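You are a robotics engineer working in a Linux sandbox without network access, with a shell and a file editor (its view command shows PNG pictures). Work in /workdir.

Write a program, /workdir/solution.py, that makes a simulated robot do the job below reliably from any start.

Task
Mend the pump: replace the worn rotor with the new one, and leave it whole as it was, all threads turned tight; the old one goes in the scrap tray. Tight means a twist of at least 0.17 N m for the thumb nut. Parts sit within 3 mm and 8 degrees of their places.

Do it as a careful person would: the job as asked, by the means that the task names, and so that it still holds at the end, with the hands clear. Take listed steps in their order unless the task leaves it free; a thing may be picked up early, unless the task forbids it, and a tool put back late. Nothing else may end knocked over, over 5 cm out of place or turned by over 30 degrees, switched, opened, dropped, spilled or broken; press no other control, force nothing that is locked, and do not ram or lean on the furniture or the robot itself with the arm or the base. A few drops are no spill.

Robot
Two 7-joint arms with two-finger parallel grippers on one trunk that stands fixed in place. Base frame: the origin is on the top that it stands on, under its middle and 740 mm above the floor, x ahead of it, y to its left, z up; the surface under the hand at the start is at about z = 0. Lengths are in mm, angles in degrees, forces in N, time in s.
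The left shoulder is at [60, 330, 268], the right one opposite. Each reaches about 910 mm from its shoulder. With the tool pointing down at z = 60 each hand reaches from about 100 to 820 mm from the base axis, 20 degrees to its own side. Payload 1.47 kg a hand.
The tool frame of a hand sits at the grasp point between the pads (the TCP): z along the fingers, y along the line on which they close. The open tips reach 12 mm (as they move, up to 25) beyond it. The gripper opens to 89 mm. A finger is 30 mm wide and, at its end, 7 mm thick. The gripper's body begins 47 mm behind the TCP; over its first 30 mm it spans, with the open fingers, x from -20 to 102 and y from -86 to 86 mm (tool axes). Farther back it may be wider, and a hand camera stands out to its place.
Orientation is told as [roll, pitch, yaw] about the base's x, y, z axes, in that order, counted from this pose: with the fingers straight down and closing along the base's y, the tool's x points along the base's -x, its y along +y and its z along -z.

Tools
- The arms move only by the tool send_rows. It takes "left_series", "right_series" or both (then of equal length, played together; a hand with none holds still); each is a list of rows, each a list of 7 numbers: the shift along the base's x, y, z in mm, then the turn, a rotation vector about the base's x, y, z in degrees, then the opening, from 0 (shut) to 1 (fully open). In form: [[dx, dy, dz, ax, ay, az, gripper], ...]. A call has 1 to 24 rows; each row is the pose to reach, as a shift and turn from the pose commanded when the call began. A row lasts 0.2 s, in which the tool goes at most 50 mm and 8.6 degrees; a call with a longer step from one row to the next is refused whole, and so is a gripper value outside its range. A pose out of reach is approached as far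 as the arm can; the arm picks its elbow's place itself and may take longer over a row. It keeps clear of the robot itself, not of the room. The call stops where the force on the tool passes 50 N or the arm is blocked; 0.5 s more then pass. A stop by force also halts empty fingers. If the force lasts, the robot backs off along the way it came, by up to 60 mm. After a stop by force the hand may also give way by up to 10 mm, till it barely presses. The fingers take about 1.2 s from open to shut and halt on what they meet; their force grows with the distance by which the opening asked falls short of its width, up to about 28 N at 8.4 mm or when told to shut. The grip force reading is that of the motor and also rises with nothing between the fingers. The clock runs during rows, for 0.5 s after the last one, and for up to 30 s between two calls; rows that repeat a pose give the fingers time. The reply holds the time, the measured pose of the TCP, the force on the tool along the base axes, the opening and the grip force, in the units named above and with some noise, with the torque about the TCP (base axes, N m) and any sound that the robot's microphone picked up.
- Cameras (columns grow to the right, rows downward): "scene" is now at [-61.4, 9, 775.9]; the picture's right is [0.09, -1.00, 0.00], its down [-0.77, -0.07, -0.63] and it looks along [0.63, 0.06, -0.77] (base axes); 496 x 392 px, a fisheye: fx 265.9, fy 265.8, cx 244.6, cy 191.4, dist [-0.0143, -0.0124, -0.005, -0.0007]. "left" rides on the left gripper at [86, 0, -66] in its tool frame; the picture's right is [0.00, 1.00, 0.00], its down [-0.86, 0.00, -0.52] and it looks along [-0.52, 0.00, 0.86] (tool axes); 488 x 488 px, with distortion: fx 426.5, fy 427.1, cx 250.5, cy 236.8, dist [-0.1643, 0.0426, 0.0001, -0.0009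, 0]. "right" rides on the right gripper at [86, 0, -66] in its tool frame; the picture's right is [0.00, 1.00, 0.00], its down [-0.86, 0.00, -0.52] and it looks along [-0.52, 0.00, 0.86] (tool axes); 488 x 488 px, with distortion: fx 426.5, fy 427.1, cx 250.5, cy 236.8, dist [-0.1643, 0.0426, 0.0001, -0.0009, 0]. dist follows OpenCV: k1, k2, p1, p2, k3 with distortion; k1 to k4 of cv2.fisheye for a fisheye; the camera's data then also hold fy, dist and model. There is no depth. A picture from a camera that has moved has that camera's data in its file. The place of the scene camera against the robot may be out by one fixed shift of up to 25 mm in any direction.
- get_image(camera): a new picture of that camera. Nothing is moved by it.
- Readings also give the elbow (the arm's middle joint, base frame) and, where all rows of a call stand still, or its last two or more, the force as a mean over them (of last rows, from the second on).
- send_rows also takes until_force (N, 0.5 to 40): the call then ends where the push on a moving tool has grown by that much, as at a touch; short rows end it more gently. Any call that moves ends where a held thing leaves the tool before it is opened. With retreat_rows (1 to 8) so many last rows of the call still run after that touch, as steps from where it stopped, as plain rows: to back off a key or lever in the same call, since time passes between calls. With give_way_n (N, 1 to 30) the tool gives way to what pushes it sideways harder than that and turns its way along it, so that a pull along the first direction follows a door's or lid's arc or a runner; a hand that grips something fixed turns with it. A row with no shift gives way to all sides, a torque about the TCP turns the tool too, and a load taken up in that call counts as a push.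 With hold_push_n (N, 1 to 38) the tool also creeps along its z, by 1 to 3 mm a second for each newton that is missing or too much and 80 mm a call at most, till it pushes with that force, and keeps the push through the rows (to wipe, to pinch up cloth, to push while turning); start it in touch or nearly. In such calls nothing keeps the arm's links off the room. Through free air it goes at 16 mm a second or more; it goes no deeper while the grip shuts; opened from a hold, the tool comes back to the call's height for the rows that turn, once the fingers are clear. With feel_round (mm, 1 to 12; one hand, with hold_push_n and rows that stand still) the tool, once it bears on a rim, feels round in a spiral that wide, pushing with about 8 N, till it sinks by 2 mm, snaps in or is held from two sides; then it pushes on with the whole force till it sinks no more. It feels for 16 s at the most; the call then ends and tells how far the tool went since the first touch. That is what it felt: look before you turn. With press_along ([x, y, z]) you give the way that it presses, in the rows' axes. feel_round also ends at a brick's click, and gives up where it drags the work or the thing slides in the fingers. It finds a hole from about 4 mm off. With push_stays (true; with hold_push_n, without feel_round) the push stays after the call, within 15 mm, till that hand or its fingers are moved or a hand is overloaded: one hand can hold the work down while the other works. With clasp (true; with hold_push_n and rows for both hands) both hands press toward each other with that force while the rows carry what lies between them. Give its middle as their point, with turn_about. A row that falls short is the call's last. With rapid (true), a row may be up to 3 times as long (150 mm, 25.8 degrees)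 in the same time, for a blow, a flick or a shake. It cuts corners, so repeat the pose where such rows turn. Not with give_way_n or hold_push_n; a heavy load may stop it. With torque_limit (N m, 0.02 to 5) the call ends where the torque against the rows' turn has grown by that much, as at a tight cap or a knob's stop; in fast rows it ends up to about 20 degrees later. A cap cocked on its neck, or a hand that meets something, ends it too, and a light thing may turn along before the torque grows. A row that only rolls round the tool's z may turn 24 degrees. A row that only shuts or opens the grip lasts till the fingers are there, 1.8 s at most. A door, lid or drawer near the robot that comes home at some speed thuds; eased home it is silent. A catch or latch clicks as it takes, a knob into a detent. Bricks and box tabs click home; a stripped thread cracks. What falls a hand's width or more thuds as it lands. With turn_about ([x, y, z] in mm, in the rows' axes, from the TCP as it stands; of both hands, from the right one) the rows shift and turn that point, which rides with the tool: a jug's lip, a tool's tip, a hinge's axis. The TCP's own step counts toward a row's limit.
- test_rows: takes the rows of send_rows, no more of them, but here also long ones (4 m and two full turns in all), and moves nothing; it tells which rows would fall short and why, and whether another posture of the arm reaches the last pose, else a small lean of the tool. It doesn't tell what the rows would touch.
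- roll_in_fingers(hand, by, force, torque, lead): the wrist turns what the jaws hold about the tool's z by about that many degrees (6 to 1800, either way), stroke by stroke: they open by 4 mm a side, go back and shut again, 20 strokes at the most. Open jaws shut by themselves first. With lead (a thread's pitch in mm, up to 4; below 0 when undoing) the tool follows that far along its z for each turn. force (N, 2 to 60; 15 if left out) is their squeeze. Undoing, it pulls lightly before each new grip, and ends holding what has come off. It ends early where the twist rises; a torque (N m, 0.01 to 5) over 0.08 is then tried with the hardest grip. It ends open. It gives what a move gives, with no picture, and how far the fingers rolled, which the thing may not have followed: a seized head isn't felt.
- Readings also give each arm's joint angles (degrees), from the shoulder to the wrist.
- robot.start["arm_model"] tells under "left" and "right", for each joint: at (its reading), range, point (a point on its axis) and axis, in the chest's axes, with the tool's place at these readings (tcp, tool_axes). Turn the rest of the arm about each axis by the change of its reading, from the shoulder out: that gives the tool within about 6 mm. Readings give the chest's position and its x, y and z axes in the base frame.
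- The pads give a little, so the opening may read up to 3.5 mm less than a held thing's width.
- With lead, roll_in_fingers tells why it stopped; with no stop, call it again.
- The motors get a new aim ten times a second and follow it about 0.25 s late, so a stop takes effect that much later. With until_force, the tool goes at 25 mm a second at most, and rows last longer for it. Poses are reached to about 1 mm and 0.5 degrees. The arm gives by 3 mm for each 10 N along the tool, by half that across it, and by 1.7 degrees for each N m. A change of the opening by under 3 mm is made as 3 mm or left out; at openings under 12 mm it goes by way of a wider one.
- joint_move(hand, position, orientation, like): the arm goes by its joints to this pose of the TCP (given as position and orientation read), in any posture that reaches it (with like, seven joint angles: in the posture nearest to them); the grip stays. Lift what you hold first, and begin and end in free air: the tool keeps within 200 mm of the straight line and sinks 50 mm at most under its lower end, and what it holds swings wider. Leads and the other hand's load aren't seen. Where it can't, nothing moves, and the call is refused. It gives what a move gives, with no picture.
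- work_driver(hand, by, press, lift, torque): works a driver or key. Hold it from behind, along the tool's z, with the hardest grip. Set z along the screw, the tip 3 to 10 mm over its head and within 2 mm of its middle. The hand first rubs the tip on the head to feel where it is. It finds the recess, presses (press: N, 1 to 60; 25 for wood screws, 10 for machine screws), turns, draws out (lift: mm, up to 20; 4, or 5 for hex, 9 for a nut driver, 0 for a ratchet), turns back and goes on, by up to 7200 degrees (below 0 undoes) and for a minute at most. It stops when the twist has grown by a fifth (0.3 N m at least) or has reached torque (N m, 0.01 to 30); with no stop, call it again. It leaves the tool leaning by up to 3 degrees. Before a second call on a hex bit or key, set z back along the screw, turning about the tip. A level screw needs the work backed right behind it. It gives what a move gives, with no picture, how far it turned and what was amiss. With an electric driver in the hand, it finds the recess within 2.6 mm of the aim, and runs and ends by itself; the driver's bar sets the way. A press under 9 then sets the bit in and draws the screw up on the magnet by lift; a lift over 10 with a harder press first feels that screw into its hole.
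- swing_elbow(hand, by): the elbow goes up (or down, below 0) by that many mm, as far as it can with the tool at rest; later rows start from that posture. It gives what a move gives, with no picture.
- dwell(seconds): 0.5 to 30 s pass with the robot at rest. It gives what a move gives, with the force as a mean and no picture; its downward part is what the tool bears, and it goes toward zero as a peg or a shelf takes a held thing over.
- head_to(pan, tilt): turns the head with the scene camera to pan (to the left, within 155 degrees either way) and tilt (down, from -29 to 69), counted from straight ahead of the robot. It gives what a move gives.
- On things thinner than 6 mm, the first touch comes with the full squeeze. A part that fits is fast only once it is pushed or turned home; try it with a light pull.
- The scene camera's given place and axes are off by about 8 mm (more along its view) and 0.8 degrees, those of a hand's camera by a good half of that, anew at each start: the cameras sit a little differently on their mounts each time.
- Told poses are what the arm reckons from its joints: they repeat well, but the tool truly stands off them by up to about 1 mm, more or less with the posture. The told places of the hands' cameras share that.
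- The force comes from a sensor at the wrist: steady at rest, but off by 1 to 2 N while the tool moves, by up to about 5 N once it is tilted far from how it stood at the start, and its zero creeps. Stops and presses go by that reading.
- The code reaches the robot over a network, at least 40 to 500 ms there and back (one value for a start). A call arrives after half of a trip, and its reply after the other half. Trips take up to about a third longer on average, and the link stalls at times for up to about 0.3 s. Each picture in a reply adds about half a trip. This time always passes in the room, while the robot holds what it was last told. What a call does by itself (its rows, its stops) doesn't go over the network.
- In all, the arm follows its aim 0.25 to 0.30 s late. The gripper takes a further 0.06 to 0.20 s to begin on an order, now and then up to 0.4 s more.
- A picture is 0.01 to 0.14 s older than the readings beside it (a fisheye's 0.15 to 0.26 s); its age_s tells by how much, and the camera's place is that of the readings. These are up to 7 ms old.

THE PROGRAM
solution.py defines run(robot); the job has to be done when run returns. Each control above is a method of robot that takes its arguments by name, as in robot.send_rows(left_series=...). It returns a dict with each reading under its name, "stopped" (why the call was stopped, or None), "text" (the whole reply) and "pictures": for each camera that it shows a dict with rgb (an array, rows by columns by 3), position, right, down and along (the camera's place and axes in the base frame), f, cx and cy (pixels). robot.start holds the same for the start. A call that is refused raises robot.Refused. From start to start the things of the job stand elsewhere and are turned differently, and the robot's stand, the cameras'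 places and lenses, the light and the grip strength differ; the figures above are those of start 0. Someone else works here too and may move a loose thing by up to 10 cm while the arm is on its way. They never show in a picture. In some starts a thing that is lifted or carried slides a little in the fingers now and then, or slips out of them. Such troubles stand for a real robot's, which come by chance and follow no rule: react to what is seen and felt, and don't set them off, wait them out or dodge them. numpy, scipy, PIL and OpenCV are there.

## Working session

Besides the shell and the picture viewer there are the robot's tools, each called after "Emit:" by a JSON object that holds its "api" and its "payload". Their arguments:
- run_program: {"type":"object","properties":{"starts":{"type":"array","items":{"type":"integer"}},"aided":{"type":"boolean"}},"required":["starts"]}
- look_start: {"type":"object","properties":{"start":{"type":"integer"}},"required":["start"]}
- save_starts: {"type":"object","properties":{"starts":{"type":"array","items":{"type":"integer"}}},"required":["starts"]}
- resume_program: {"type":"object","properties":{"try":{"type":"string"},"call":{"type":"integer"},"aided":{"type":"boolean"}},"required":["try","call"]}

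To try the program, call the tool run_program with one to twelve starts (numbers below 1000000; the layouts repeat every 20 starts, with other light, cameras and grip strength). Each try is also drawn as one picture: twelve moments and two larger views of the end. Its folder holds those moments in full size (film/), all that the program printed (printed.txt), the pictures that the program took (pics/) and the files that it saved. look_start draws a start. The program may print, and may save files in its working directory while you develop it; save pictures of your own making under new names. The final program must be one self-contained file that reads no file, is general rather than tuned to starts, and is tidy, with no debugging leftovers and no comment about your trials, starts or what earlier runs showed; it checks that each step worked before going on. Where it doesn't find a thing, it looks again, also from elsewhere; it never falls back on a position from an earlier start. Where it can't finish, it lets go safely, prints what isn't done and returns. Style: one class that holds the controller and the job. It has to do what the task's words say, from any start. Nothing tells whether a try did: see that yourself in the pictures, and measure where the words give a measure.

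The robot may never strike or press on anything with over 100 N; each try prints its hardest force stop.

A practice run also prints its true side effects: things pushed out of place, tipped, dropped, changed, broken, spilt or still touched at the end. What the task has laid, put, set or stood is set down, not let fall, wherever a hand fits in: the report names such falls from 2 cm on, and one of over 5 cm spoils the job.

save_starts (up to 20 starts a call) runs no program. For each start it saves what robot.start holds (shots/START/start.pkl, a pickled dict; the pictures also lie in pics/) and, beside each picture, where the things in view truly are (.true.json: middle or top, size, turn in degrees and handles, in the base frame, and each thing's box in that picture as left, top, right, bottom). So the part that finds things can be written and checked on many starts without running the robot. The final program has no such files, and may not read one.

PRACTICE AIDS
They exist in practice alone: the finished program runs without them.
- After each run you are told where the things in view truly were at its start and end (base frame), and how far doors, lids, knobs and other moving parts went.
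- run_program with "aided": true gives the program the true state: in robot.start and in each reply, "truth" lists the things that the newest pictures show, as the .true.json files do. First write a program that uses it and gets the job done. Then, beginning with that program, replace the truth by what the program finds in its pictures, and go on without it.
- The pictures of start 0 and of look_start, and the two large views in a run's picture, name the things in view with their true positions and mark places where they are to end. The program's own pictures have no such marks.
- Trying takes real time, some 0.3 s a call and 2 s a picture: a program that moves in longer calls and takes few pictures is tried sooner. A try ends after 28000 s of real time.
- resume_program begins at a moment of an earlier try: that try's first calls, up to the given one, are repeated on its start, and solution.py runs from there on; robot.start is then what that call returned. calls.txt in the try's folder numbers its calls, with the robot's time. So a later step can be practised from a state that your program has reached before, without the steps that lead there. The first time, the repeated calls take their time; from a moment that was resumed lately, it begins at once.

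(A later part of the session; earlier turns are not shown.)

```bash
cd /workdir; ls dev; wc -l dev/core.py; sed -n 1,480p dev/core.py
```

```text
a.png
b.png
base.py
build.sh
core.py
core_v1.py
core_v2.py
dims1.py
dims2.py
drop.py
e1.py
e2.py
e3.py
e4.py
e5.py
hook.py
lg.sh
m_left_0.png
m_left_1.png
m_right_0.png
m_right_1.png
m_scene_0.png
m_scene_1.png
mont.py
moved.py
off.py
parts
show.py
t1.py
t10.py
t2.py
t3.py
t3b.py
t4.py
t5.py
t6.py
t7.py
t8.py
t9.py
vis.py
x1.py
x2.py
x3.py
x4.py
950 dev/core.py
"""Mends the pump: nuts and cover off, worn rotor to the tray, new rotor in, all back on.

Lengths are in mm, angles in degrees, and a pose is a 4 x 4 matrix in the base frame.
A part's own frame lies at the middle of its foot. A hand's frame lies at the TCP; with the
fingers down its z points up, the jaws close along its y and the camera is on its -x side.
"""
import cv2
import numpy as np
from numpy.linalg import inv, norm
from scipy.spatial import cKDTree
from scipy.spatial.transform import Rotation

SIDE = {'right': -1, 'left': 1}
SHOULDER = (60, 330)    # the left one, seen from above
REACH = (205, 670)      # distances from a shoulder that are reached with the fingers down
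CROSSING = 170          # how far a hand works on the other hand's side
BENCH = (70, -540), (660, 540)
OPEN, LOOSE = 0.5, 0.4  # openings: to take a part, to go round a nut
CRUISE = 150            # TCP height at which an empty hand travels
LOW = 42                # height at which a held part is carried over the bench
CALL_BUDGET = 1200

STUD_Y = 52             # the studs stand this far to either side of the shaft
STUD_TOP = 92
ROTOR_Z, COVER_Z, NUT_Z, THREAD_Z = 56, 74, 79, 84      # heights of the parts' feet on the pump
TRAY_FLOOR = 4
THREAD_PITCH = 0.8
STROKE = 264            # wrist turn of one stroke on a nut
TIGHT = 0.21            # N m, with a margin for the sensor's noise

# grip: TCP height over the foot; width: between the pads; period: turn that leaves it the same
NUT = dict(kind='nut', half=(12.5, 12.5), height=19, grip=28.5, width=24.6, period=0, slack=2.2)
COVER = dict(kind='cover', half=(39, 66), height=25, grip=33, width=28.2, period=180, slack=5)
ROTOR = dict(kind='rotor', half=(23, 23), height=36, grip=45, width=17.9, period=90, slack=4)
PARTS = {'right nut': NUT, 'left nut': NUT, 'cover': COVER, 'new rotor': ROTOR,
         'worn rotor': dict(ROTOR, kind='worn'),
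         'tray': dict(kind='tray', half=(50, 65), height=28, grip=90, period=180)}

# Plan of the half open gripper in the hand's frame: x from, x to, half width, underside.
GRIPPER = ((-15, 15, 36, -26), (-16, 16, 54, 8), (-102, 20, 62, 47), (-102, 50, 55, 75))


class PumpRepair:
    """The controller and the job."""

    def __init__(self, robot):
        self.robot = robot
        self.state = robot.start
        self.calls = 0
        self.aim = {}           # per hand: x, y, z, yaw (not wrapped), pitch, roll
        self.sent = {}          # per hand: the pose that the arm was last told
        self.grip = {hand: 1.0 for hand in SIDE}
        self.mount = {camera: np.eye(4) for camera in ('left', 'right', 'scene')}
        self.bias = {hand: np.zeros(3) for hand in SIDE}    # camera's reckoning less the arm's
        self.lens = {hand: inv(self.measured(hand)) @ self.told(self.state['pictures'][hand])
                     for hand in SIDE}                      # told camera pose in the hand's frame
        self.pump = {}          # the pump's pose as each camera sees it
        self.where = {}         # last known pose of each part
        self.fitted = {'right nut', 'left nut', 'cover', 'worn rotor'}
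        self.tall = np.zeros((0, 3))    # points on the leaflet and other things to keep off
        self.hand = None        # the hand at work; the other one is parked
        self.held = None        # name of the part in it
        self.hold = None        # that part's pose in the hand's frame
        for hand in SIDE:
            self.resync(hand, 0)

    # ---------------------------------------------------------------- geometry

    @staticmethod
    def pose(x=0, y=0, z=0, yaw=0, pitch=0, roll=0):
        pose = np.eye(4)
        pose[:3, :3] = Rotation.from_euler('xyz', [roll, pitch, yaw], degrees=True).as_matrix()
        pose[:3, 3] = x, y, z
        return pose

    @staticmethod
    def apply(pose, points):
        return points @ pose[:3, :3].T + pose[:3, 3]

    @staticmethod
    def yaw_of(pose):
        return np.degrees(np.arctan2(-pose[0, 1], pose[1, 1]))

    @staticmethod
    def wrap(angle, near=0, period=360):
        return near + (angle - near + period / 2) % period - period / 2

    @staticmethod
    def solid(*rings, at=(0, 0), flat=(0, 0), corners=40):
        """Corners of a convex body of (radius, height) rings; flat draws them out to rounded boxes."""
        angle = (np.arange(corners) + 0.5) * 2 * np.pi / corners
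        circle = np.c_[np.cos(angle), np.sin(angle)]
        return np.vstack([np.insert(at + radius * circle + np.sign(circle) * flat, 2, z, axis=1)
                          for radius, z in rings])

    @staticmethod
    def box(half_x, half_y, low, high):
        return np.array([[x, y, z] for x in (-half_x, half_x) for y in (-half_y, half_y)
                         for z in (low, high)], float)

    def shape(self, kind):
        """A thing as convex bodies: name -> (corners, colour channel, sign, bodies hiding it).

        The sign tells whether the channel is higher inside the outline than outside it.
        A body without a channel only hides others.
        """
        solid, box = self.solid, self.box
        nut = solid((12.26, 4.15), (12.26, 15.4), (9.18, 19))
        if kind == 'nut':
            return {'nut': (nut, 'light', -1, ())}
        if kind == 'tray':
            return {'tray': (solid((11, 0.5), (12, 27.5), flat=(38, 53)), 'red', 1, ())}
        if kind == 'cover':
            holes = {y: (solid((2.75, 5), at=(0, y)), 'blue', -1, ('neck',)) for y in (-STUD_Y, STUD_Y)}
            return {'plate': (box(38.6, 65.8, 5, 5), 'blue', 1, ('neck',)),
                    'neck': (solid((14, 5), (14, 25)), None, 0, ()),
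                    'knob': (solid((13.7, 20.8), (11.6, 25)), 'blue', 1, ()), **holes}
        if kind in ('rotor', 'worn', 'scrap'):
            channel, sign = {'rotor': 'blue', 'worn': 'light', 'scrap': 'red'}[kind], -1
            shape = {'stem': (solid((8.93, 16.3), (8.93, 33.3), (7.6, 36)), channel, sign,
                              ('disc', 'foot')),
                     'disc': (solid((21.8, 14.3), (21.8, 16.3)), channel, sign, ('stem', 'foot')),
                     'foot': (solid((21.8, 0), (21.8, 2)), channel, sign, ('stem', 'disc'))}
            for pin in ((17.5, 0), (0, 17.5), (-17.5, 0), (0, -17.5)):
                shape[pin] = (solid((1.85, 16.3), at=pin, corners=12), 'blue', 1, ('stem',))
            return shape
        nuts = {name: (nut + self.seat_of(name)[:3, 3], 'light', -1, ())
                for name in ('right nut', 'left nut') if name in self.fitted}
        return {'plate': (box(59.3, 99.65, 0, 3), 'blue', 1, ('body', 'head', *nuts)),
                'rim': (solid((31.7, COVER_Z)), 'light', -1, ('knob', *nuts)),
                'body': (box(48, 74, 2, 56), None, 0, ()),
                'head': (box(40, 67, 54, NUT_Z), None, 0, ()),
                'knob': (solid((14, NUT_Z), (14, 99)), None, 0, ()), **nuts}

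    def seat_of(self, name):
        """Where a part belongs, in the pump's frame."""
        if PARTS[name] is NUT:
            return self.pose(0, SIDE[name.split()[0]] * STUD_Y, NUT_Z)
        return self.pose(z=COVER_Z if name == 'cover' else ROTOR_Z)

    # ------------------------------------------------------------------ vision

    def told(self, picture):
        """The pose that is given for a picture's camera."""
        pose = self.pose(*picture['position'])
        axes = np.array([picture['right'], picture['down'], picture['along']]).T
        pose[:3, :3] = Rotation.from_matrix(axes).as_matrix()
        return pose

    def take(self, camera):
        """A new picture, with colours relative to the bench's wood and the fingers masked.

        A hand's camera tells its place more finely than the arm does, so the hand goes by it.
        """
        view = dict(self.call('get_image', camera=camera)['pictures'][camera])
        view['told'] = self.told(view)
        view['eye'] = inv(view['told'] @ self.mount[camera])
        rgb = cv2.GaussianBlur(view['rgb'].astype(np.float32), (0, 0), 0.8) + 1
        r, g, b = cv2.split(rgb)
        wood = (r > 1.12 * g) & (r < 1.55 * g) & (b > 0.45 * g) & (b < 0.82 * g) & (g > 40)
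        tone = np.median(rgb[wood], axis=0) if wood.sum() > 500 else (150, 112, 72)
        view['colour'] = rgb / np.float32(tone)
        r, g, b = cv2.split(view['colour'])
        view.update(light=(r + 2 * g + b) / 4, blue=b - g, red=r - g, free=np.ones_like(g))
        if camera in SIDE:
            self.bias[camera] = np.zeros(3)
            view['arm'] = self.measured(camera)
            view['hand'] = self.sent[camera] = view['told'] @ inv(self.lens[camera])
            self.bias[camera] = view['hand'][:3, 3] - view['arm'][:3, 3]
            for finger in self.fingers(self.state[camera + '_width']):
                pixels = self.project(view, self.apply(view['eye'] @ view['hand'], finger))
                cv2.fillConvexPoly(view['free'], cv2.convexHull(np.int32(pixels)), 0)
        return view

    def fingers(self, width):
        """Boxes round the two fingers, in the hand's frame."""
        tip = -np.interp(width, [13, 31, 44, 67, 89], [25.2, 24.7, 23.5, 19.3, 12])
        return [self.box(15.5, thick / 2 + 0.6, tip + low, tip + 65)
                + [0, side * (width + thick) / 2, 0]
                for side in (-1, 1) for thick, low in ((7, -0.6), (14, 15), (36, 36))]

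    @staticmethod
    def project(view, points):
        """Pixels of points that are given in the camera's frame."""
        xy = points[..., :2] / np.maximum(points[..., 2:], 1)
        r2, k = (xy ** 2).sum(-1, keepdims=True), view['dist']
        if view['model'] == 'fisheye':
            r = np.sqrt(r2) + 1e-9
            a = np.arctan(r)
            xy = xy * a * (1 + k[0] * a ** 2 + k[1] * a ** 4 + k[2] * a ** 6 + k[3] * a ** 8) / r
        else:
            skew = np.array([k[3], k[2]])
            xy = (xy * (1 + k[0] * r2 + k[1] * r2 ** 2 + k[4] * r2 ** 3 + 2 * (xy @ skew)[..., None])
                  + r2 * skew)
        return np.clip(xy * [view['f'], view['fy']] + [view['cx'], view['cy']], -5000, 5000)

    @staticmethod
    def sample(image, pixels):
        """The image's values at a 2-D array of pixels; zero outside of it."""
        return cv2.remap(image, np.float32(pixels), None, cv2.INTER_LINEAR)

    def overhead(self, view, z, low, high, cell):
        """The picture laid on a level plane: the cells' places and a mask for each colour."""
        places = np.moveaxis(np.mgrid[low[0]:high[0]:cell, low[1]:high[1]:cell], 0, -1)
        pixels = self.project(view, self.apply(view['eye'], np.insert(places, 2, z, axis=2)))
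        seen = self.sample(view['free'], pixels) > 0.99
        r, g, b = cv2.split(self.sample(view['colour'], pixels) + 1e-6)
        warm, cool, light = r / g, b / g, (r + 2 * g + b) / 4
        masks = {'wood': (abs(warm - 1) < 0.14) & (abs(cool - 1) < 0.2),
                 'white': (cool > 1.2) & (light > 1.15),
                 'tray': warm > 1.6,
                 'rotor': (cool < 0.62) & (warm < 1.3) & (light > 0.3),
                 'worn': (light < 0.75) & (warm > 1.05) & (warm < 1.6),
                 'cover': (cool > 1.13) & (cool < 2) & (light > 0.6),
                 'nut': (light < 0.55) & (warm < 1.05) & (cool > 1) & (cool < 2.6)}
        masks['other'] = ~masks['wood']
        blue = cv2.blur(np.float32((cool > 2.4 * warm) & seen), (int(220 / cell),) * 2)
        masks['pump'] = masks['other'] & (blue > 0.015)
        return places, {name: np.float32(mask & seen) for name, mask in masks.items()}

    def patches(self, view, kind, low, high, count=3):
        """Places where a patch of the thing's colour and size stands out, the best first."""
        z, inner, outer = {'pump': (35, 80, 125), 'tray': (14, 55, 90), 'cover': (5, 45, 85),
                           'rotor': (14, 20, 34), 'worn': (14, 20, 34), 'nut': (12, 11, 22)}[kind]
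        cell = max(2, inner / 12)
        places, masks = self.overhead(view, z, low, high, cell)
        reach = int(1.25 * outer / cell)
        distance = cell * norm(np.mgrid[-reach:reach + 1, -reach:reach + 1], axis=0)
        disc, ring = distance < inner, (distance > outer) & (distance < 1.25 * outer)

        def mean(mask, kernel):
            return cv2.filter2D(mask, -1, kernel / kernel.sum(), borderType=cv2.BORDER_CONSTANT)

        score = mean(masks[kind], disc) * (1 - 0.8 * mean(masks['other'], ring))
        found = []
        while len(found) < count and score.max() > 0.1:
            place = places[np.unravel_index(score.argmax(), score.shape)]
            distance = norm(places - place, axis=2)
            found.append(places[(distance < inner) & (score > 0.9 * score.max())].mean(0))
            score[distance < 2.3 * inner] = 0
        return found

    def outline(self, view, pose, shape):
        """The visible outline of a shape whose pose is given in the camera's frame.

        Per body: its points, their pixels and outward normals, its channel and its sign.
        """
        hulls = {}
        for name, (corners, *_) in shape.items():
            points = self.apply(pose, corners)
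            flat = view['f'] * points[:, :2] / np.maximum(points[:, 2:], 1)
            order = cv2.convexHull(np.float32(flat), returnPoints=False).ravel()
            sides = np.roll(flat[order], -1, axis=0) - flat[order]
            hulls[name] = corners[order], flat[order], sides, norm(sides, axis=1) + 1e-9
        outline = []
        for name, (_, channel, sign, hiders) in shape.items():
            if channel is None:
                continue
            corners, flat, sides, lengths = hulls[name]
            ends = np.cumsum(lengths)
            along = np.linspace(0, ends[-1], int(np.clip(ends[-1] / 4, 20, 160)), endpoint=False)
            side = np.searchsorted(ends, along)
            share = (1 - (ends[side] - along) / lengths[side])[:, None]
            edge = (np.roll(corners, -1, axis=0) - corners)[side]
            points = corners[side] + share * edge
            pixels = self.project(view, self.apply(pose, points))
            tangent = self.project(view, self.apply(pose, points + 0.01 * edge)) - pixels
            normals = tangent[:, ::-1] * [1, -1] / (norm(tangent, axis=1, keepdims=True) + 1e-12)
            across = pixels[:, None] + np.array([[-3], [3]]) * normals[:, None]
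            shown = self.sample(view['free'], across).min(1) > 0.99
            own = flat[side] + share * sides[side]
            for hider in hiders:
                _, starts, walls, spans = hulls[hider]
                outward = walls[:, ::-1] * [1, -1] / spans[:, None]
                shown &= ((own[:, None] - starts) * outward).sum(2).max(1) > 3
            if shown.any():
                outline.append((points[shown], pixels[shown], normals[shown], channel, sign))
        return outline

    def search(self, view, shape, poses, radius, step):
        """Of these poses, each shifted all over a level square, the one that fits best."""
        shifts = np.mgrid[-radius:radius + 0.1:step, -radius:radius + 0.1:step, 0:1].reshape(3, -1).T
        moved = shifts @ view['eye'][:3, :3].T
        best, best_score = poses[0], -np.inf
        for pose in poses:
            seen_as = view['eye'] @ pose
            gap = max(2.0, 0.7 * step * view['f'] / max(seen_as[2, 3], 50))
            score = np.zeros(len(shifts))
            for points, _, normals, channel, sign in self.outline(view, seen_as, shape):
                pixels = self.project(view, self.apply(seen_as, points) + moved[:, None])
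                inside, outside = (self.sample(view[channel], pixels + way * gap * normals)
                                   for way in (-1, 1))
                score += np.clip(sign * (inside - outside), -0.2, 0.2).sum(1)
            if score.max() > best_score:
                best, best_score = self.pose(*shifts[score.argmax()]) @ pose, score.max()
        return best

    def edges(self, view, pixels, normals, channel, sign, reach):
        """The picture's edges next to an outline, and a weight for each."""
        steps = np.arange(-reach - 1.5, reach + 1.6, 0.5)
        across = pixels[:, None] + steps[:, None] * normals[:, None]
        tangent = (normals[:, ::-1] * [-1, 1])[:, None]
        profile = sum(self.sample(view[channel], across + way * tangent) for way in (-1, 0, 1)) / 3
        slope = np.maximum(sign * (profile[:, :-4] - profile[:, 4:]), 0)
        before, here, after = slope[:, :-2], slope[:, 1:-1], slope[:, 2:]
        peaks = here * ((here >= before) & (here >= after))
        steps = steps[3:-3]
        best = np.arange(len(pixels)), (peaks * np.exp(-0.5 * (steps / reach) ** 2)).argmax(1)
        bend = np.minimum(before[best] - 2 * here[best] + after[best], -1e-6)
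        offset = steps[best[1]] + np.clip(0.25 * (before[best] - after[best]) / bend, -0.5, 0.5)
        return pixels + offset[:, None] * normals, np.clip((peaks[best] - 0.03) / 0.1, 0, 1)

    def fit(self, views, shape, poses, spread, start=None, reaches=(8, 5, 3, 3, 2)):
        """Fits a shape to the edges in some views.

        poses(values) gives its pose in each camera's frame; spread tells how far each value
        may stray from zero. Returns the values and the share of the outline that is borne out.
        """
        prior = 1 / np.square(spread)
        values = np.zeros(len(spread)) if start is None else np.array(start, float)
        for reach in reaches:
            pieces = [(index, points, normals,
                       *self.edges(views[index], pixels, normals, channel, sign, reach))
                      for index, pose in enumerate(poses(values))
                      for points, pixels, normals, channel, sign
                      in self.outline(views[index], pose, shape)]
            if not pieces:
                return values, 0

            def misses(trial):
                placed = poses(trial)
                return np.concatenate([
                    ((self.project(views[i], self.apply(placed[i], points)) - edges) * normals).sum(1)
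                    for i, points, normals, edges, _ in pieces])

            strength = np.concatenate([piece[-1] for piece in pieces])
            miss = misses(values)
            slopes = np.array([(misses(values + nudge) - miss) / 0.01
                               for nudge in 0.01 * np.eye(len(values))])
            change = np.zeros(len(values))
            for scale in np.geomspace(reach + 1, max(2, reach / 3), 8):
                weights = strength / (1 + ((miss + change @ slopes) / scale) ** 2) ** 2
                change = -np.linalg.solve((slopes * weights) @ slopes.T + np.diag(prior),
                                          slopes @ (weights * miss) + prior * values)
            values = values + change
        return values, np.mean((abs(miss + change @ slopes) < 1.2) & (strength > 0.3))

    def match(self, view, kind, guess, radius=9, step=1.5, period=0):
        """The pose of an upright thing near a guess, and how well the picture bears it out."""
        shape = self.shape(kind)
        turns = np.arange(-period / 2, period / 2, 3) if period else [0]
        pose = self.search(view, shape, [guess @ self.pose(yaw=turn) for turn in turns], radius, step)
        values, quality = self.fit(
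            [view], shape, lambda v: [view['eye'] @ pose @ self.pose(v[0], v[1], 0, v[2])],
            (10, 10, 10 if period else 0.01))
        pose = pose @ self.pose(values[0], values[1], 0, values[2])
        shown = self.sample(view['free'], self.project(
            view, self.apply(view['eye'] @ pose, next(iter(shape.values()))[0]))[None]).mean()
        return pose, quality * min(1, shown / 0.7)

    # ------------------------------------------------------------------ motion

    def call(self, control, **arguments):
        self.calls += 1
        if self.calls == CALL_BUDGET:
            raise TimeoutError('too many attempts')
        reply = getattr(self.robot, control)(**arguments)
        if 'left_position' in reply:
            self.state = reply
        return reply

    def reading(self, name):
        return self.state[f'{self.hand}_{name}']

    def measured(self, hand):
        roll, pitch, yaw = self.state[hand + '_orientation']
        return self.pose(*self.state[hand + '_position'] + self.bias[hand], yaw, pitch, roll)

    def resync(self, hand, near_yaw):
        """Takes the measured pose as the commanded one."""
        pose = self.sent[hand] = self.measured(hand)
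        roll, pitch, yaw = self.state[hand + '_orientation']
        self.aim[hand] = np.array([*pose[:3, 3], self.wrap(yaw, near_yaw),
                                   *(lean if abs(lean) > 1.5 else 0 for lean in (pitch, roll))])

    def row(self, aim):
        hand = self.hand
        turn = self.pose(*aim)[:3, :3] @ self.sent[hand][:3, :3].T
        turn = Rotation.from_matrix(turn).as_rotvec(degrees=True)
        swing = aim[3] - self.aim[hand][3]
        if abs(swing) > 90 and swing * turn[2] < 0:
            turn *= 1 - 360 / norm(turn)
        return [*map(float, aim[:3] - self.sent[hand][:3, 3]), *map(float, turn), self.grip[hand]]

    def follow(self, corners, grip=None, step=35, turn=8, **limit):
        """Sets the fingers, then moves through some aims. False if that was stopped."""
        hand, rows, path = self.hand, [], []
        if grip not in (None, self.grip[hand]):
            self.grip[hand] = grip
            rows.append([0, 0, 0, 0, 0, 0, grip])
        for start, end in zip([self.aim[hand], *corners], corners):
            way = end - start
            rolls = abs(way[3]) > 8 + 24 * norm(way[:3]) and not start[4:].any() and not end[4:].any()
            count = np.ceil(max(norm(way[:3]) / step, norm(way[3:]) / (23.9 if rolls else turn)) - 1e-6)
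            if count:
                path += list(np.linspace(start, end, int(count) + 1)[0 if path or rolls else 1:])
        while rows or path:
            leg, path = [self.aim[hand], *path[:23]], path[23:]
            rows += [self.row(aim) for aim in leg[1:]]
            stopped = self.call('send_rows', **{hand + '_series': rows}, **limit)['stopped']
            rows, way = [], leg[-1] - leg[0]
            reached = self.measured(hand)[:3, 3] - leg[0][:3]
            if stopped and 'until_force' in limit and "row's line" in stopped:
                self.aim[hand] = leg[0] + way * (reached @ way[:3]) / (way[:3] @ way[:3])
                self.sent[hand] = self.pose(*self.aim[hand])
            elif stopped or norm(reached - way[:3]) > 5:
                self.resync(hand, (leg[0][3] + leg[-1][3]) / 2)
                stopped = True
            elif len(leg) > 1:
                self.aim[hand], self.sent[hand] = leg[-1], self.pose(*leg[-1])
            self.check_hold()
            if stopped:
                return False
        return True

    def move(self, xy=None, z=None, yaw=None, **options):
        """Moves in a straight line. False if that was stopped."""
        goal = self.aim[self.hand].copy()
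        for index, value in ((slice(0, 2), xy), (2, z), (3, yaw)):
            if value is not None:
                goal[index] = value
        return self.follow([goal], **options)

    def lower(self, z, force=6, step=5):
        """Goes down to a height. False if something was touched on the way."""
        return self.move(z=z, step=step, until_force=force)

    def go(self, *goal, **options):
        """A straight move through free air, which has to arrive."""
        if not self.move(*goal, **options):
            raise RuntimeError(f'the {self.hand} hand did not get through')

    def route(self, start, end):
        """Corners of a path that is straight from above, and rises where things are in the way."""
        line = np.linspace(start, end, 2 + int(abs(end - start)[[0, 1, 3]].max() / 8))
        if line[:, 4:].any():
            line[:, 2] = np.maximum(line[:, 2], CRUISE + 30)
        else:
            line[:, 2] = LOW - self.hold[2, 3] if self.held else np.maximum(line[:, 2], CRUISE)
        points = self.obstacles(self.held)
        needs = np.array([self.headroom(aim, points) for aim in line])
        blocked = np.flatnonzero(needs > line[:, 2])
        if not len(blocked):
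            return [line[0], line[-1]]
        first, last, high = blocked[0] - 1, blocked[-1] + 1, line.copy()
        high[:, 2] = needs.max()
        return [*((line[0], line[first], high[first]) if first >= 0 else high[:1]),
                *((high[last], line[last], line[-1]) if last < len(line) else high[-1:])]

    def travel(self, xy, yaw, z=0, grip=None, pitch=0):
        """Goes over a place, to the height given or the least one that is safe on the way.

        A held part is turned where it is low over the bench.
        """
        start, end = self.aim[self.hand], np.array([*xy, z, yaw, pitch, 0])
        stations = [start, end]
        if self.held and abs(yaw - start[3]) > 30:
            veer = self.bearing(xy) - self.bearing(start[:2])
            stations.insert(1, np.r_[start[:3], yaw - veer, start[4:]] if self.foot() < LOW + 5
                            else np.r_[end[:3], start[3] + veer, start[4:]])
        corners = [aim for leg in zip(stations, stations[1:]) for aim in self.route(*leg)]
        if not self.follow(corners, grip):
            raise RuntimeError(f'the {self.hand} hand did not get through')

    def park(self, hand):
        """Takes a hand out to its side, in a posture that leaves the wrist free to turn."""
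        self.hand = hand
        place = np.array([260, SIDE[hand] * 500, 320])
        yaw = self.bearing(place[:2]) + SIDE[hand] * 45
        self.move(z=max(200, self.aim[hand][2]))
```

```bash
cd /workdir; sed -n 480,1000p dev/core.py
```

```text
        self.move(z=max(200, self.aim[hand][2]))
        self.follow([np.r_[place, self.aim[hand][3], 0, 0]], grip=1.0)
        try:
            self.call('joint_move', hand=hand, position=place.tolist(), orientation=[0, 0, float(yaw)],
                      like=[-25, -35, 0, 125, 0, 90, -135])
            self.aim[hand] = np.array([*place, yaw, 0, 0])
            self.sent[hand] = self.pose(*self.aim[hand])
        except self.robot.Refused:
            self.move(yaw=yaw)
        if norm(self.measured(hand)[:3, 3] - place) > 3:
            self.resync(hand, yaw)
        self.hand = None

    def use(self, hand):
        if self.hand not in (None, hand):
            self.park(self.hand)
        self.hand = hand

    # ---------------------------------------------------------------- planning

    def bearing(self, xy):
        """The direction from the working arm's shoulder to a place."""
        return np.degrees(np.arctan2(xy[1] - SIDE[self.hand] * SHOULDER[1], xy[0] - SHOULDER[0]))

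    @staticmethod
    def spare_reach(hand, xy):
        own, other = (norm(xy - np.multiply(SHOULDER, [1, way * SIDE[hand]]), axis=-1)
                      for way in (1, -1))
        return np.min([own - REACH[0], other - REACH[0], REACH[1] - own,
                       CROSSING + SIDE[hand] * xy[..., 1]], axis=0)

    def hand_for(self, *places):
        """The hand that reaches all these places; the right one where both do."""
        return max(SIDE, key=lambda hand: min(0, *(self.spare_reach(hand, xy) for xy in places)))

    def obstacles(self, *ignored):
        """Points on all that the gripper and what it holds have to keep off."""
        pump = self.pump['right']
        blocks = [(self.pose(5), (45, 45), 700), (pump, (60, 100), 5), (pump, (50, 76), 56),
                  (pump, (46, 67), COVER_Z), (pump, (4, STUD_Y + 4), STUD_TOP)]
        blocks += [(self.pose(SHOULDER[0], side * SHOULDER[1]), (60, 60), 350) for side in (-1, 1)]
        for name, pose in self.where.items():
            if name == 'cover' and name not in ignored:
                blocks += [(pose, COVER['half'], 5), (pose, (14, 14), COVER['height'])]
            elif name not in ignored:
                blocks.append((pose, PARTS[name]['half'], PARTS[name]['height']))
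        points = [self.tall]
        for pose, half, height in blocks:
            grid = np.meshgrid(*(np.linspace(-h, h, int(h / 4) + 1) for h in half),
                               np.linspace(0, height, 4))
            points.append(self.apply(pose, np.reshape(grid, (3, -1)).T))
        return np.vstack(points)

    def clearance(self, pose, points):
        """The least distance between the gripper at a pose and some points."""
        x, y, z = self.apply(inv(pose), points).T
        return min(norm(np.maximum([np.maximum(near - x, x - far), abs(y) - half, under - z], 0),
                        axis=0).min() for near, far, half, under in GRIPPER)

    def headroom(self, aim, points):
        """The least TCP height at which the upright gripper and its load pass over some points."""
        x, y, z = self.apply(inv(self.pose(*aim[:2], 0, aim[3])), points).T
        boxes = [(*box, 8) for box in GRIPPER]
        if self.held:
            half_x, half_y = abs(self.hold[:2, :2]) @ PARTS[self.held]['half']
            boxes.append((-half_x, half_x, half_y, self.hold[2, 3], 20))
        return 7 + max(z[(x > near - gap) & (x < far + gap) & (abs(y) < half + gap)].max(initial=0)
                       - under for near, far, half, under, gap in boxes)

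    def stance(self, xy, z, points, square=0, period=0, strict=False):
        """The hand's yaw that leaves it most room at a place, and that room.

        Yaws that differ from square by whole periods are preferred or, if strict, required.
        """
        side, bearing = SIDE[self.hand], self.bearing(xy)
        points = points[norm(points[:, :2] - xy, axis=1) < 170]
        options = []
        for turn in np.arange(0, 360, period if strict and period else 15):
            swing = side * (square + turn - bearing) % 360
            if 20 <= swing <= 340:
                yaw = bearing + side * swing
                room = self.clearance(self.pose(*xy, z, yaw), points) if len(points) else 99
                askew = bool(period and turn % period)
                flipped = bool(strict and period == 180 and turn)
                score = min(room, 22) - 0.03 * abs(swing - 55) - 9 * askew - 20 * flipped
                options.append((score, yaw, room))
        return max(options)[1:]

    def free_spot(self, name):
        """A clear place for a part near the pump, in the scene camera's sight, and a yaw."""
        part, pump = PARTS[name], self.pump[self.hand]
        points = self.obstacles(name)
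        spots = np.mgrid[130:560:12, -450:450:12].reshape(2, -1).T
        gap = cKDTree(points[:, :2]).query(spots)[0]
        spots = spots[(gap > max(50, norm(part['half']) + 18)) & (self.spare_reach(self.hand, spots) > 15)]
        spare = np.maximum(*(self.spare_reach(hand, spots) for hand in SIDE))
        cost = (norm(spots - self.aim[self.hand][:2], axis=1) + 0.5 * np.maximum(spots[:, 0] - pump[0, 3], 0)
                + 1.5 * np.maximum(100 - spare, 0) + 1.5 * np.maximum(180 - norm(spots, axis=1), 0))
        square = self.aim[self.hand][3]
        for spot in spots[np.argsort(cost)][:300]:
            yaw, room = self.stance(spot, part['grip'], points, square, part['period'])
            if room > 20:
                return spot, yaw
        raise RuntimeError(f'there is no free place for the {name}')

    # ----------------------------------------------------------------- looking

    def survey(self):
        """A picture of the whole bench, with both hands out of the way."""
        if self.hand:
            self.park(self.hand)
        view = self.take('scene')
        if 'right' in self.pump:
            view['eye'] = view['eye'] @ self.pump['scene'] @ inv(self.pump['right'])
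        return view

    def find_pump(self):
        for pan, tilt in ((0, 62), (20, 50), (-20, 50)):
            self.call('head_to', pan=pan, tilt=tilt)
            view = self.survey()
            found = [self.match(view, 'pump', self.pose(*place), 21, 3, 180)
                     for place in self.patches(view, 'pump', *BENCH)]
            pose, quality = max(found, key=lambda item: item[1], default=(None, 0))
            if quality > 0.52:
                self.pump['scene'] = self.pose(*pose[:2, 3], 0, self.wrap(self.yaw_of(pose), 0, 180))
                return view
        raise RuntimeError('the pump is not in sight')

    def calibrate(self, hand):
        """Views the pump from all round, to find it and how the camera sits on the hand."""
        self.use(hand)
        guess = self.pump.get('right', self.pump['scene'])
        self.go(guess[:2, 3], 235, self.bearing(guess[:2, 3]) + SIDE[hand] * 55)
        views = [self.take(hand)]
        guess, _ = self.match(views[0], 'pump', guess, 57, 3, 12)
        shape, values = self.shape('pump'), np.zeros(9)

        def placed(v):
            return guess @ self.pose(v[6], v[7], 0, v[8])

        def poses(v):
            return [inv(view['told'] @ self.pose(*v[:6])) @ placed(v) for view in views]

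        for y, swing, z in ((-45, 45, 150), (0, 135, 160), (45, 225, 150), (0, 315, 160)):
            xy = self.apply(placed(values), np.array([0, y, 0]))[:2]
            self.go(xy, z, self.bearing(xy) + SIDE[hand] * swing)
            views.append(self.take(hand))
            values, quality = self.fit(views, shape, poses, (8, 8, 8, 1, 1, 1, 10, 10, 3), values,
                                       (28, 20, 14, 8, 5, 3, 2))
        if quality < 0.55:
            raise RuntimeError(f'the {hand} camera does not find the pump')
        self.mount[hand], self.pump[hand] = self.pose(*values[:6]), placed(values)
        lens = np.mean([inv(view['arm']) @ view['told'] for view in views[1:]], axis=0)
        lens[:3, :3] = Rotation.from_matrix(lens[:3, :3]).as_matrix()
        self.lens[hand] = lens

    def map_bench(self, view):
        """Notes the large things on the bench, such as the leaflet, as obstacles."""
        cell = 4
        places, masks = self.overhead(view, 0, (0, -680), (800, 680), cell)
        pixels = self.project(view, self.apply(view['eye'], np.insert(places, 2, 0, axis=2)))
        shadow = np.zeros_like(view['free'])
        pump = np.vstack([self.box(70, 110, 0, 3), self.box(48, 75, 0, 100)])
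        corners = self.project(view, self.apply(view['eye'] @ self.pump['right'], pump))
        cv2.fillConvexPoly(shadow, cv2.convexHull(np.int32(corners)), 1)
        large = masks['other'] * (self.sample(shadow, pixels) < 0.5)
        large *= 1 - cv2.dilate(masks['tray'], np.ones((5, 5)))
        large = cv2.morphologyEx(np.uint8(large), cv2.MORPH_OPEN, np.ones((15, 15), np.uint8))
        depth = cell * cv2.distanceTransform(large, cv2.DIST_L2, 3)
        points = np.dstack([places, np.minimum(20 + 4 * depth, 280)])[::2, ::2]
        self.tall = points[large[::2, ::2] > 0]

    def prepare(self):
        for hand in SIDE:
            self.park(hand)
        view = self.find_pump()
        for hand in ('left', 'right'):
            self.calibrate(hand)
        view['eye'] = view['eye'] @ self.pump['scene'] @ inv(self.pump['right'])
        self.map_bench(view)
        self.where = {name: self.pump['right'] @ self.seat_of(name) for name in self.fitted}
        for name in ('tray', 'new rotor'):
            for place in self.patches(view, PARTS[name]['kind'], *BENCH, count=1):
                self.where[name] = self.pose(*place)

    def sight(self, name, near, radius):
        """The part's pose, if the working hand's camera sees it standing near a place."""
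        part, view = PARTS[name], self.take(self.hand)
        wide = (24, 3) if part['period'] == 180 else (9, 1.5)
        found = [self.match(view, part['kind'], self.pose(*place), *wide, part['period'])
                 for place in self.patches(view, part['kind'], near - radius, near + radius)]
        found = [pose for pose, quality in found if quality > 0.45]
        return min(found, key=lambda pose: norm(pose[:2, 3] - near), default=None)

    def likely_places(self, name):
        """Where to look for a part: where it was, then where the scene camera suggests."""
        if name in self.where:
            yield self.where[name][:2, 3]
        for pan in (0, 15):
            self.call('head_to', pan=pan, tilt=62)
            yield from self.patches(self.survey(), PARTS[name]['kind'], *BENCH, count=4)

    def locate(self, name):
        """Finds a loose part and ends right over it, with a hand that also reaches the pump."""
        part = PARTS[name]
        for xy in self.likely_places(name):
            square, close = self.yaw_of(self.where.get(name, np.eye(4))), True
            for _ in range(4):
                self.use(self.hand_for(xy, self.pump['right'][:2, 3]))
                yaw, _ = self.stance(xy, part['grip'], self.obstacles(name), square, part['period'])
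                self.travel(xy, yaw, CRUISE if close else 250, OPEN if close else 1.0)
                pose = self.sight(name, xy, 170)
                if pose is None:
                    if not close:
                        break
                    close = False
                    continue
                if name == 'cover' and abs(self.wrap(self.yaw_of(pose) - square)) > 90:
                    pose = pose @ self.pose(yaw=180)
                self.where[name] = pose
                if close and norm(pose[:2, 3] - xy) < 10:
                    return pose
                xy, square, close = pose[:2, 3], self.yaw_of(pose), True
        raise RuntimeError(f'the {name} is not to be found')

    # ---------------------------------------------------------------- handling

    def check_hold(self):
        if self.held and abs(self.reading('width') - PARTS[self.held]['width']) > 5:
            name, self.held = self.held, None
            self.where[name] = self.pose(*self.aim[self.hand][:2])
            raise RuntimeError(f'the {name} is not in the fingers')

    def grasp(self, name, pose):
        """Comes down on a part that stands at this pose and takes it."""
        part, xy = PARTS[name], pose[:2, 3]
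        z = pose[2, 3] + part['grip']
        yaw, _ = self.stance(xy, z, self.obstacles(name), self.yaw_of(pose), part['period'])
        self.travel(xy, yaw, grip=OPEN)
        if not self.lower(z):
            raise RuntimeError(f'the fingers met something on the way to the {name}')
        self.close_on(name, pose)

    def close_on(self, name, pose):
        self.move(grip=0)
        self.held, self.hold = name, inv(self.measured(self.hand)) @ pose
        self.hold[1, 3] = 0
        self.check_hold()

    def release(self):
        name, self.held = self.held, None
        pose = self.measured(self.hand) @ self.hold
        self.where[name] = self.pose(*pose[:3, 3], self.yaw_of(pose))
        self.move(grip=OPEN)

    def lift(self):
        """Draws the held part straight up and off whatever it sits on."""
        z = self.headroom(self.aim[self.hand], self.obstacles(self.held))
        if not self.move(z=max(z, self.aim[self.hand][2] + 5), step=5, until_force=15):
            raise RuntimeError(f'the {self.held} does not come free')

    def foot(self):
        return (self.measured(self.hand) @ self.hold)[2, 3]

    def set_down(self, xy, yaw, floor=0):
        """Stands the held part on a level surface, by touch."""
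        z = floor - self.hold[2, 3]
        self.travel(xy, yaw)
        if not self.lower(z + 8) or self.lower(z - 10, 3, 3):
            raise RuntimeError(f'the {self.held} did not come to stand where it should')
        self.release()
        self.go(z=CRUISE)

    def measure_hold(self):
        """Looks at how the held part lies in the fingers, as it may have slid or turned."""
        part, view = PARTS[self.held], self.take(self.hand)
        seen = view['eye'] @ view['hand']

        def hold(values):
            return self.pose(*values[:3]) @ self.hold @ self.pose(yaw=values[3])

        starts = [(0, 0, -drop, turn) for drop in (0, 2.5)
                  for turn in ((0, -4, 4, -8, 8) if part['period'] else (0,))]
        values, _ = max((self.fit([view], self.shape(part['kind']), lambda v: [seen @ hold(v)],
                                  (1, 0.5, 2, 8), start, (5, 3, 3, 2)) for start in starts),
                        key=lambda item: item[1])
        self.hold = hold(values)

    def pick(self, name):
        self.grasp(name, self.locate(name))
        self.measure_hold()

    def over(self, goal, yaw):
        """Place and yaw (next to the given one) of the hand that puts the held part on a goal."""
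        yaw = self.wrap(self.yaw_of(goal) - self.yaw_of(self.hold), yaw, PARTS[self.held]['period'] or 1)
        return goal[:3, 3] - self.pose(yaw=yaw)[:3, :3] @ self.hold[:3, 3], yaw

    def insert(self, z):
        """Lowers the held part on to its seat on the pump, whose height is z."""
        name, part = self.held, PARTS[self.held]
        goal = self.pump[self.hand] @ self.seat_of(name)
        goal[2, 3] = z
        yaw, _ = self.stance(goal[:2, 3], z + part['grip'], self.obstacles(name),
                             self.yaw_of(goal) - self.yaw_of(self.hold), part['period'], strict=True)
        for radius in (1, 1.5, 2):
            tcp, yaw = self.over(goal, yaw)
            self.travel(tcp[:2], yaw)
            above = self.aim[self.hand][2]
            self.measure_hold()
            tcp, yaw = self.over(goal, yaw)
            ring = [radius * self.pose(yaw=180 + turn)[:2, 0] for turn in (0, 60, -60, 120, -120, 180)]
            for offset in (0, *ring):
                self.go(tcp[:2] + offset, min(self.aim[self.hand][2] + 3, above), yaw)
                self.lower(tcp[2] - 6, step=3)
                if self.foot() < z + part['slack']:
                    return
        raise RuntimeError(f'the {name} does not go on to its seat')

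    # ----------------------------------------------------------------- threads

    def stroke_ends(self, xy):
        """The two yaws between which the wrist works a nut: clockwise end, other end."""
        middle = self.bearing(xy) + SIDE[self.hand] * 180
        return middle - STROKE / 2, middle + STROKE / 2

    def is_caught(self):
        """Whether the gripped nut resists a light pull."""
        z = self.aim[self.hand][2]
        caught = not self.move(z=z + 3.5, step=1.5, until_force=5)
        if caught:
            self.move(z=z)
        return caught

    def approach_nut(self, xy, yaw, z):
        self.travel(xy, self.stance(xy, z, self.obstacles())[0], grip=LOOSE)
        self.move(yaw=yaw)
        self.take(self.hand)
        if not self.lower(z):
            raise RuntimeError('the fingers met something on the way to the nut')

    def unscrew(self, name):
        seat = self.pump[self.hand] @ self.seat_of(name)
        xy, z = seat[:2, 3], NUT_Z + NUT['grip']
        first, last = self.stroke_ends(xy)
        self.approach_nut(xy, first, z)
        for stroke in range(16):
            z = min(z + THREAD_PITCH * STROKE / 360, THREAD_Z + NUT['grip'] + 0.5)
            self.move(z=z, yaw=last, grip=0)
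            if self.reading('width') < NUT['width'] - 5:
                raise RuntimeError(f'the {name} is not in the fingers')
            if z > THREAD_Z + NUT['grip'] and not self.is_caught():
                self.held, self.hold = name, self.pose(z=-NUT['grip'])
                return
            self.move(xy, yaw=first, grip=LOOSE)
        raise RuntimeError(f'the {name} does not come off')

    def screw_on(self, name):
        """Runs a nut that sits on its stud down the thread, and tightens it."""
        xy = (self.pump[self.hand] @ self.seat_of(name))[:2, 3]
        z = THREAD_Z + NUT['grip']
        last, first = self.stroke_ends(xy)
        if norm(self.aim[self.hand][:3] - [*xy, z]) > 6:
            self.approach_nut(xy, first, z)
        for stroke in range(16):
            self.move(xy, z, first, grip=LOOSE)
            z = max(z - THREAD_PITCH * STROKE / 360, NUT_Z + NUT['grip'])
            ran = self.move(z=z, yaw=last, grip=0, torque_limit=0.12)
            if self.reading('width') < NUT['width'] - 5:
                self.fitted.discard(name)
                raise RuntimeError(f'the {name} is not on its stud')
            if not ran and self.tighten(xy, first):
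                return
        raise RuntimeError(f'the {name} does not come tight')

    def tighten(self, xy, first):
        """Turns a nut on in small steps. True once it has borne the full twist thrice."""
        self.move(xy, yaw=first, grip=LOOSE)
        self.take(self.hand)
        self.move(xy, grip=0)
        rest, twists = self.reading('moment')[2], []
        while len(twists) < 9 and np.sum(np.greater(twists, TIGHT)) < 3:
            self.move(yaw=self.aim[self.hand][3] - 8, turn=4)
            twists.append(self.reading('moment')[2] - max(rest, 0))
        self.move(grip=LOOSE)
        return np.sum(np.greater(twists, TIGHT)) >= 3

    # --------------------------------------------------------------------- job

    def take_off(self, name):
        """Takes a nut or the cover off the pump and stands it on the bench."""
        if name in self.fitted:
            self.use(self.hand_for(self.pump['right'][:2, 3]))
            if name == 'cover':
                self.grasp(name, self.pump[self.hand] @ self.seat_of(name))
            else:
                self.unscrew(name)
            self.fitted.discard(name)
            self.lift()
        else:
            self.pick(name)
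        self.set_down(*self.free_spot(name))

    def scrap(self, name):
        tray = self.locate('tray')
        if name in self.fitted:
            self.grasp(name, self.pump[self.hand] @ self.seat_of(name))
            self.fitted.discard(name)
            self.lift()
        else:
            self.pick(name)
        xy = tray[:2, 3]
        yaw, _ = self.stance(xy, TRAY_FLOOR + ROTOR['grip'], self.obstacles(name, 'tray'))
        self.travel(xy, yaw)
        tray = self.sight('tray', xy, 170)
        if tray is None:
            raise RuntimeError('the tray is no longer there')
        self.where['tray'] = tray
        self.set_down(tray[:2, 3], yaw, TRAY_FLOOR)

    def put_on(self, name):
        if name not in self.fitted:
            self.pick(name)
            if PARTS[name] is NUT:
                self.insert(THREAD_Z)
            else:
                self.insert(self.seat_of(name)[2, 3])
            self.release()
            self.fitted.add(name)
        if PARTS[name] is NUT:
            self.screw_on(name)
        self.go(z=CRUISE)

    def free_hand(self):
        """After a mishap: stands what is held on the bench and lifts the hand clear."""
        if self.held:
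            self.set_down(*self.free_spot(self.held))
        if self.hand:
            self.move(grip=max(OPEN, self.grip[self.hand]))
            self.move(z=max(CRUISE, self.aim[self.hand][2]))

    def run(self):
        steps = [('find the pump and the parts', self.prepare),
                 ('take the right nut off', self.take_off, 'right nut'),
                 ('take the left nut off', self.take_off, 'left nut'),
                 ('take the cover off', self.take_off, 'cover'),
                 ('put the worn rotor in the tray', self.scrap, 'worn rotor'),
                 ('put the new rotor in', self.put_on, 'new rotor'),
                 ('put the cover on', self.put_on, 'cover'),
                 ('screw the right nut on', self.put_on, 'right nut'),
                 ('screw the left nut on', self.put_on, 'left nut')]
        failures = 0
        while steps and failures < 4:
            text, step, *arguments = steps[0]
            try:
                if failures:
                    self.free_hand()
                step(*arguments)
                steps, failures = steps[1:], 0
            except (RuntimeError, self.robot.Refused) as trouble:
                print(f'Could not {text}: {trouble}.')
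                failures += 1
            except TimeoutError:
                break
        self.free_hand()
        if self.hand:
            self.park(self.hand)
        print('Not done: ' + ', '.join(step[0] for step in steps) if steps else 'The pump is mended.')


def run(robot):
    PumpRepair(robot).run()
```

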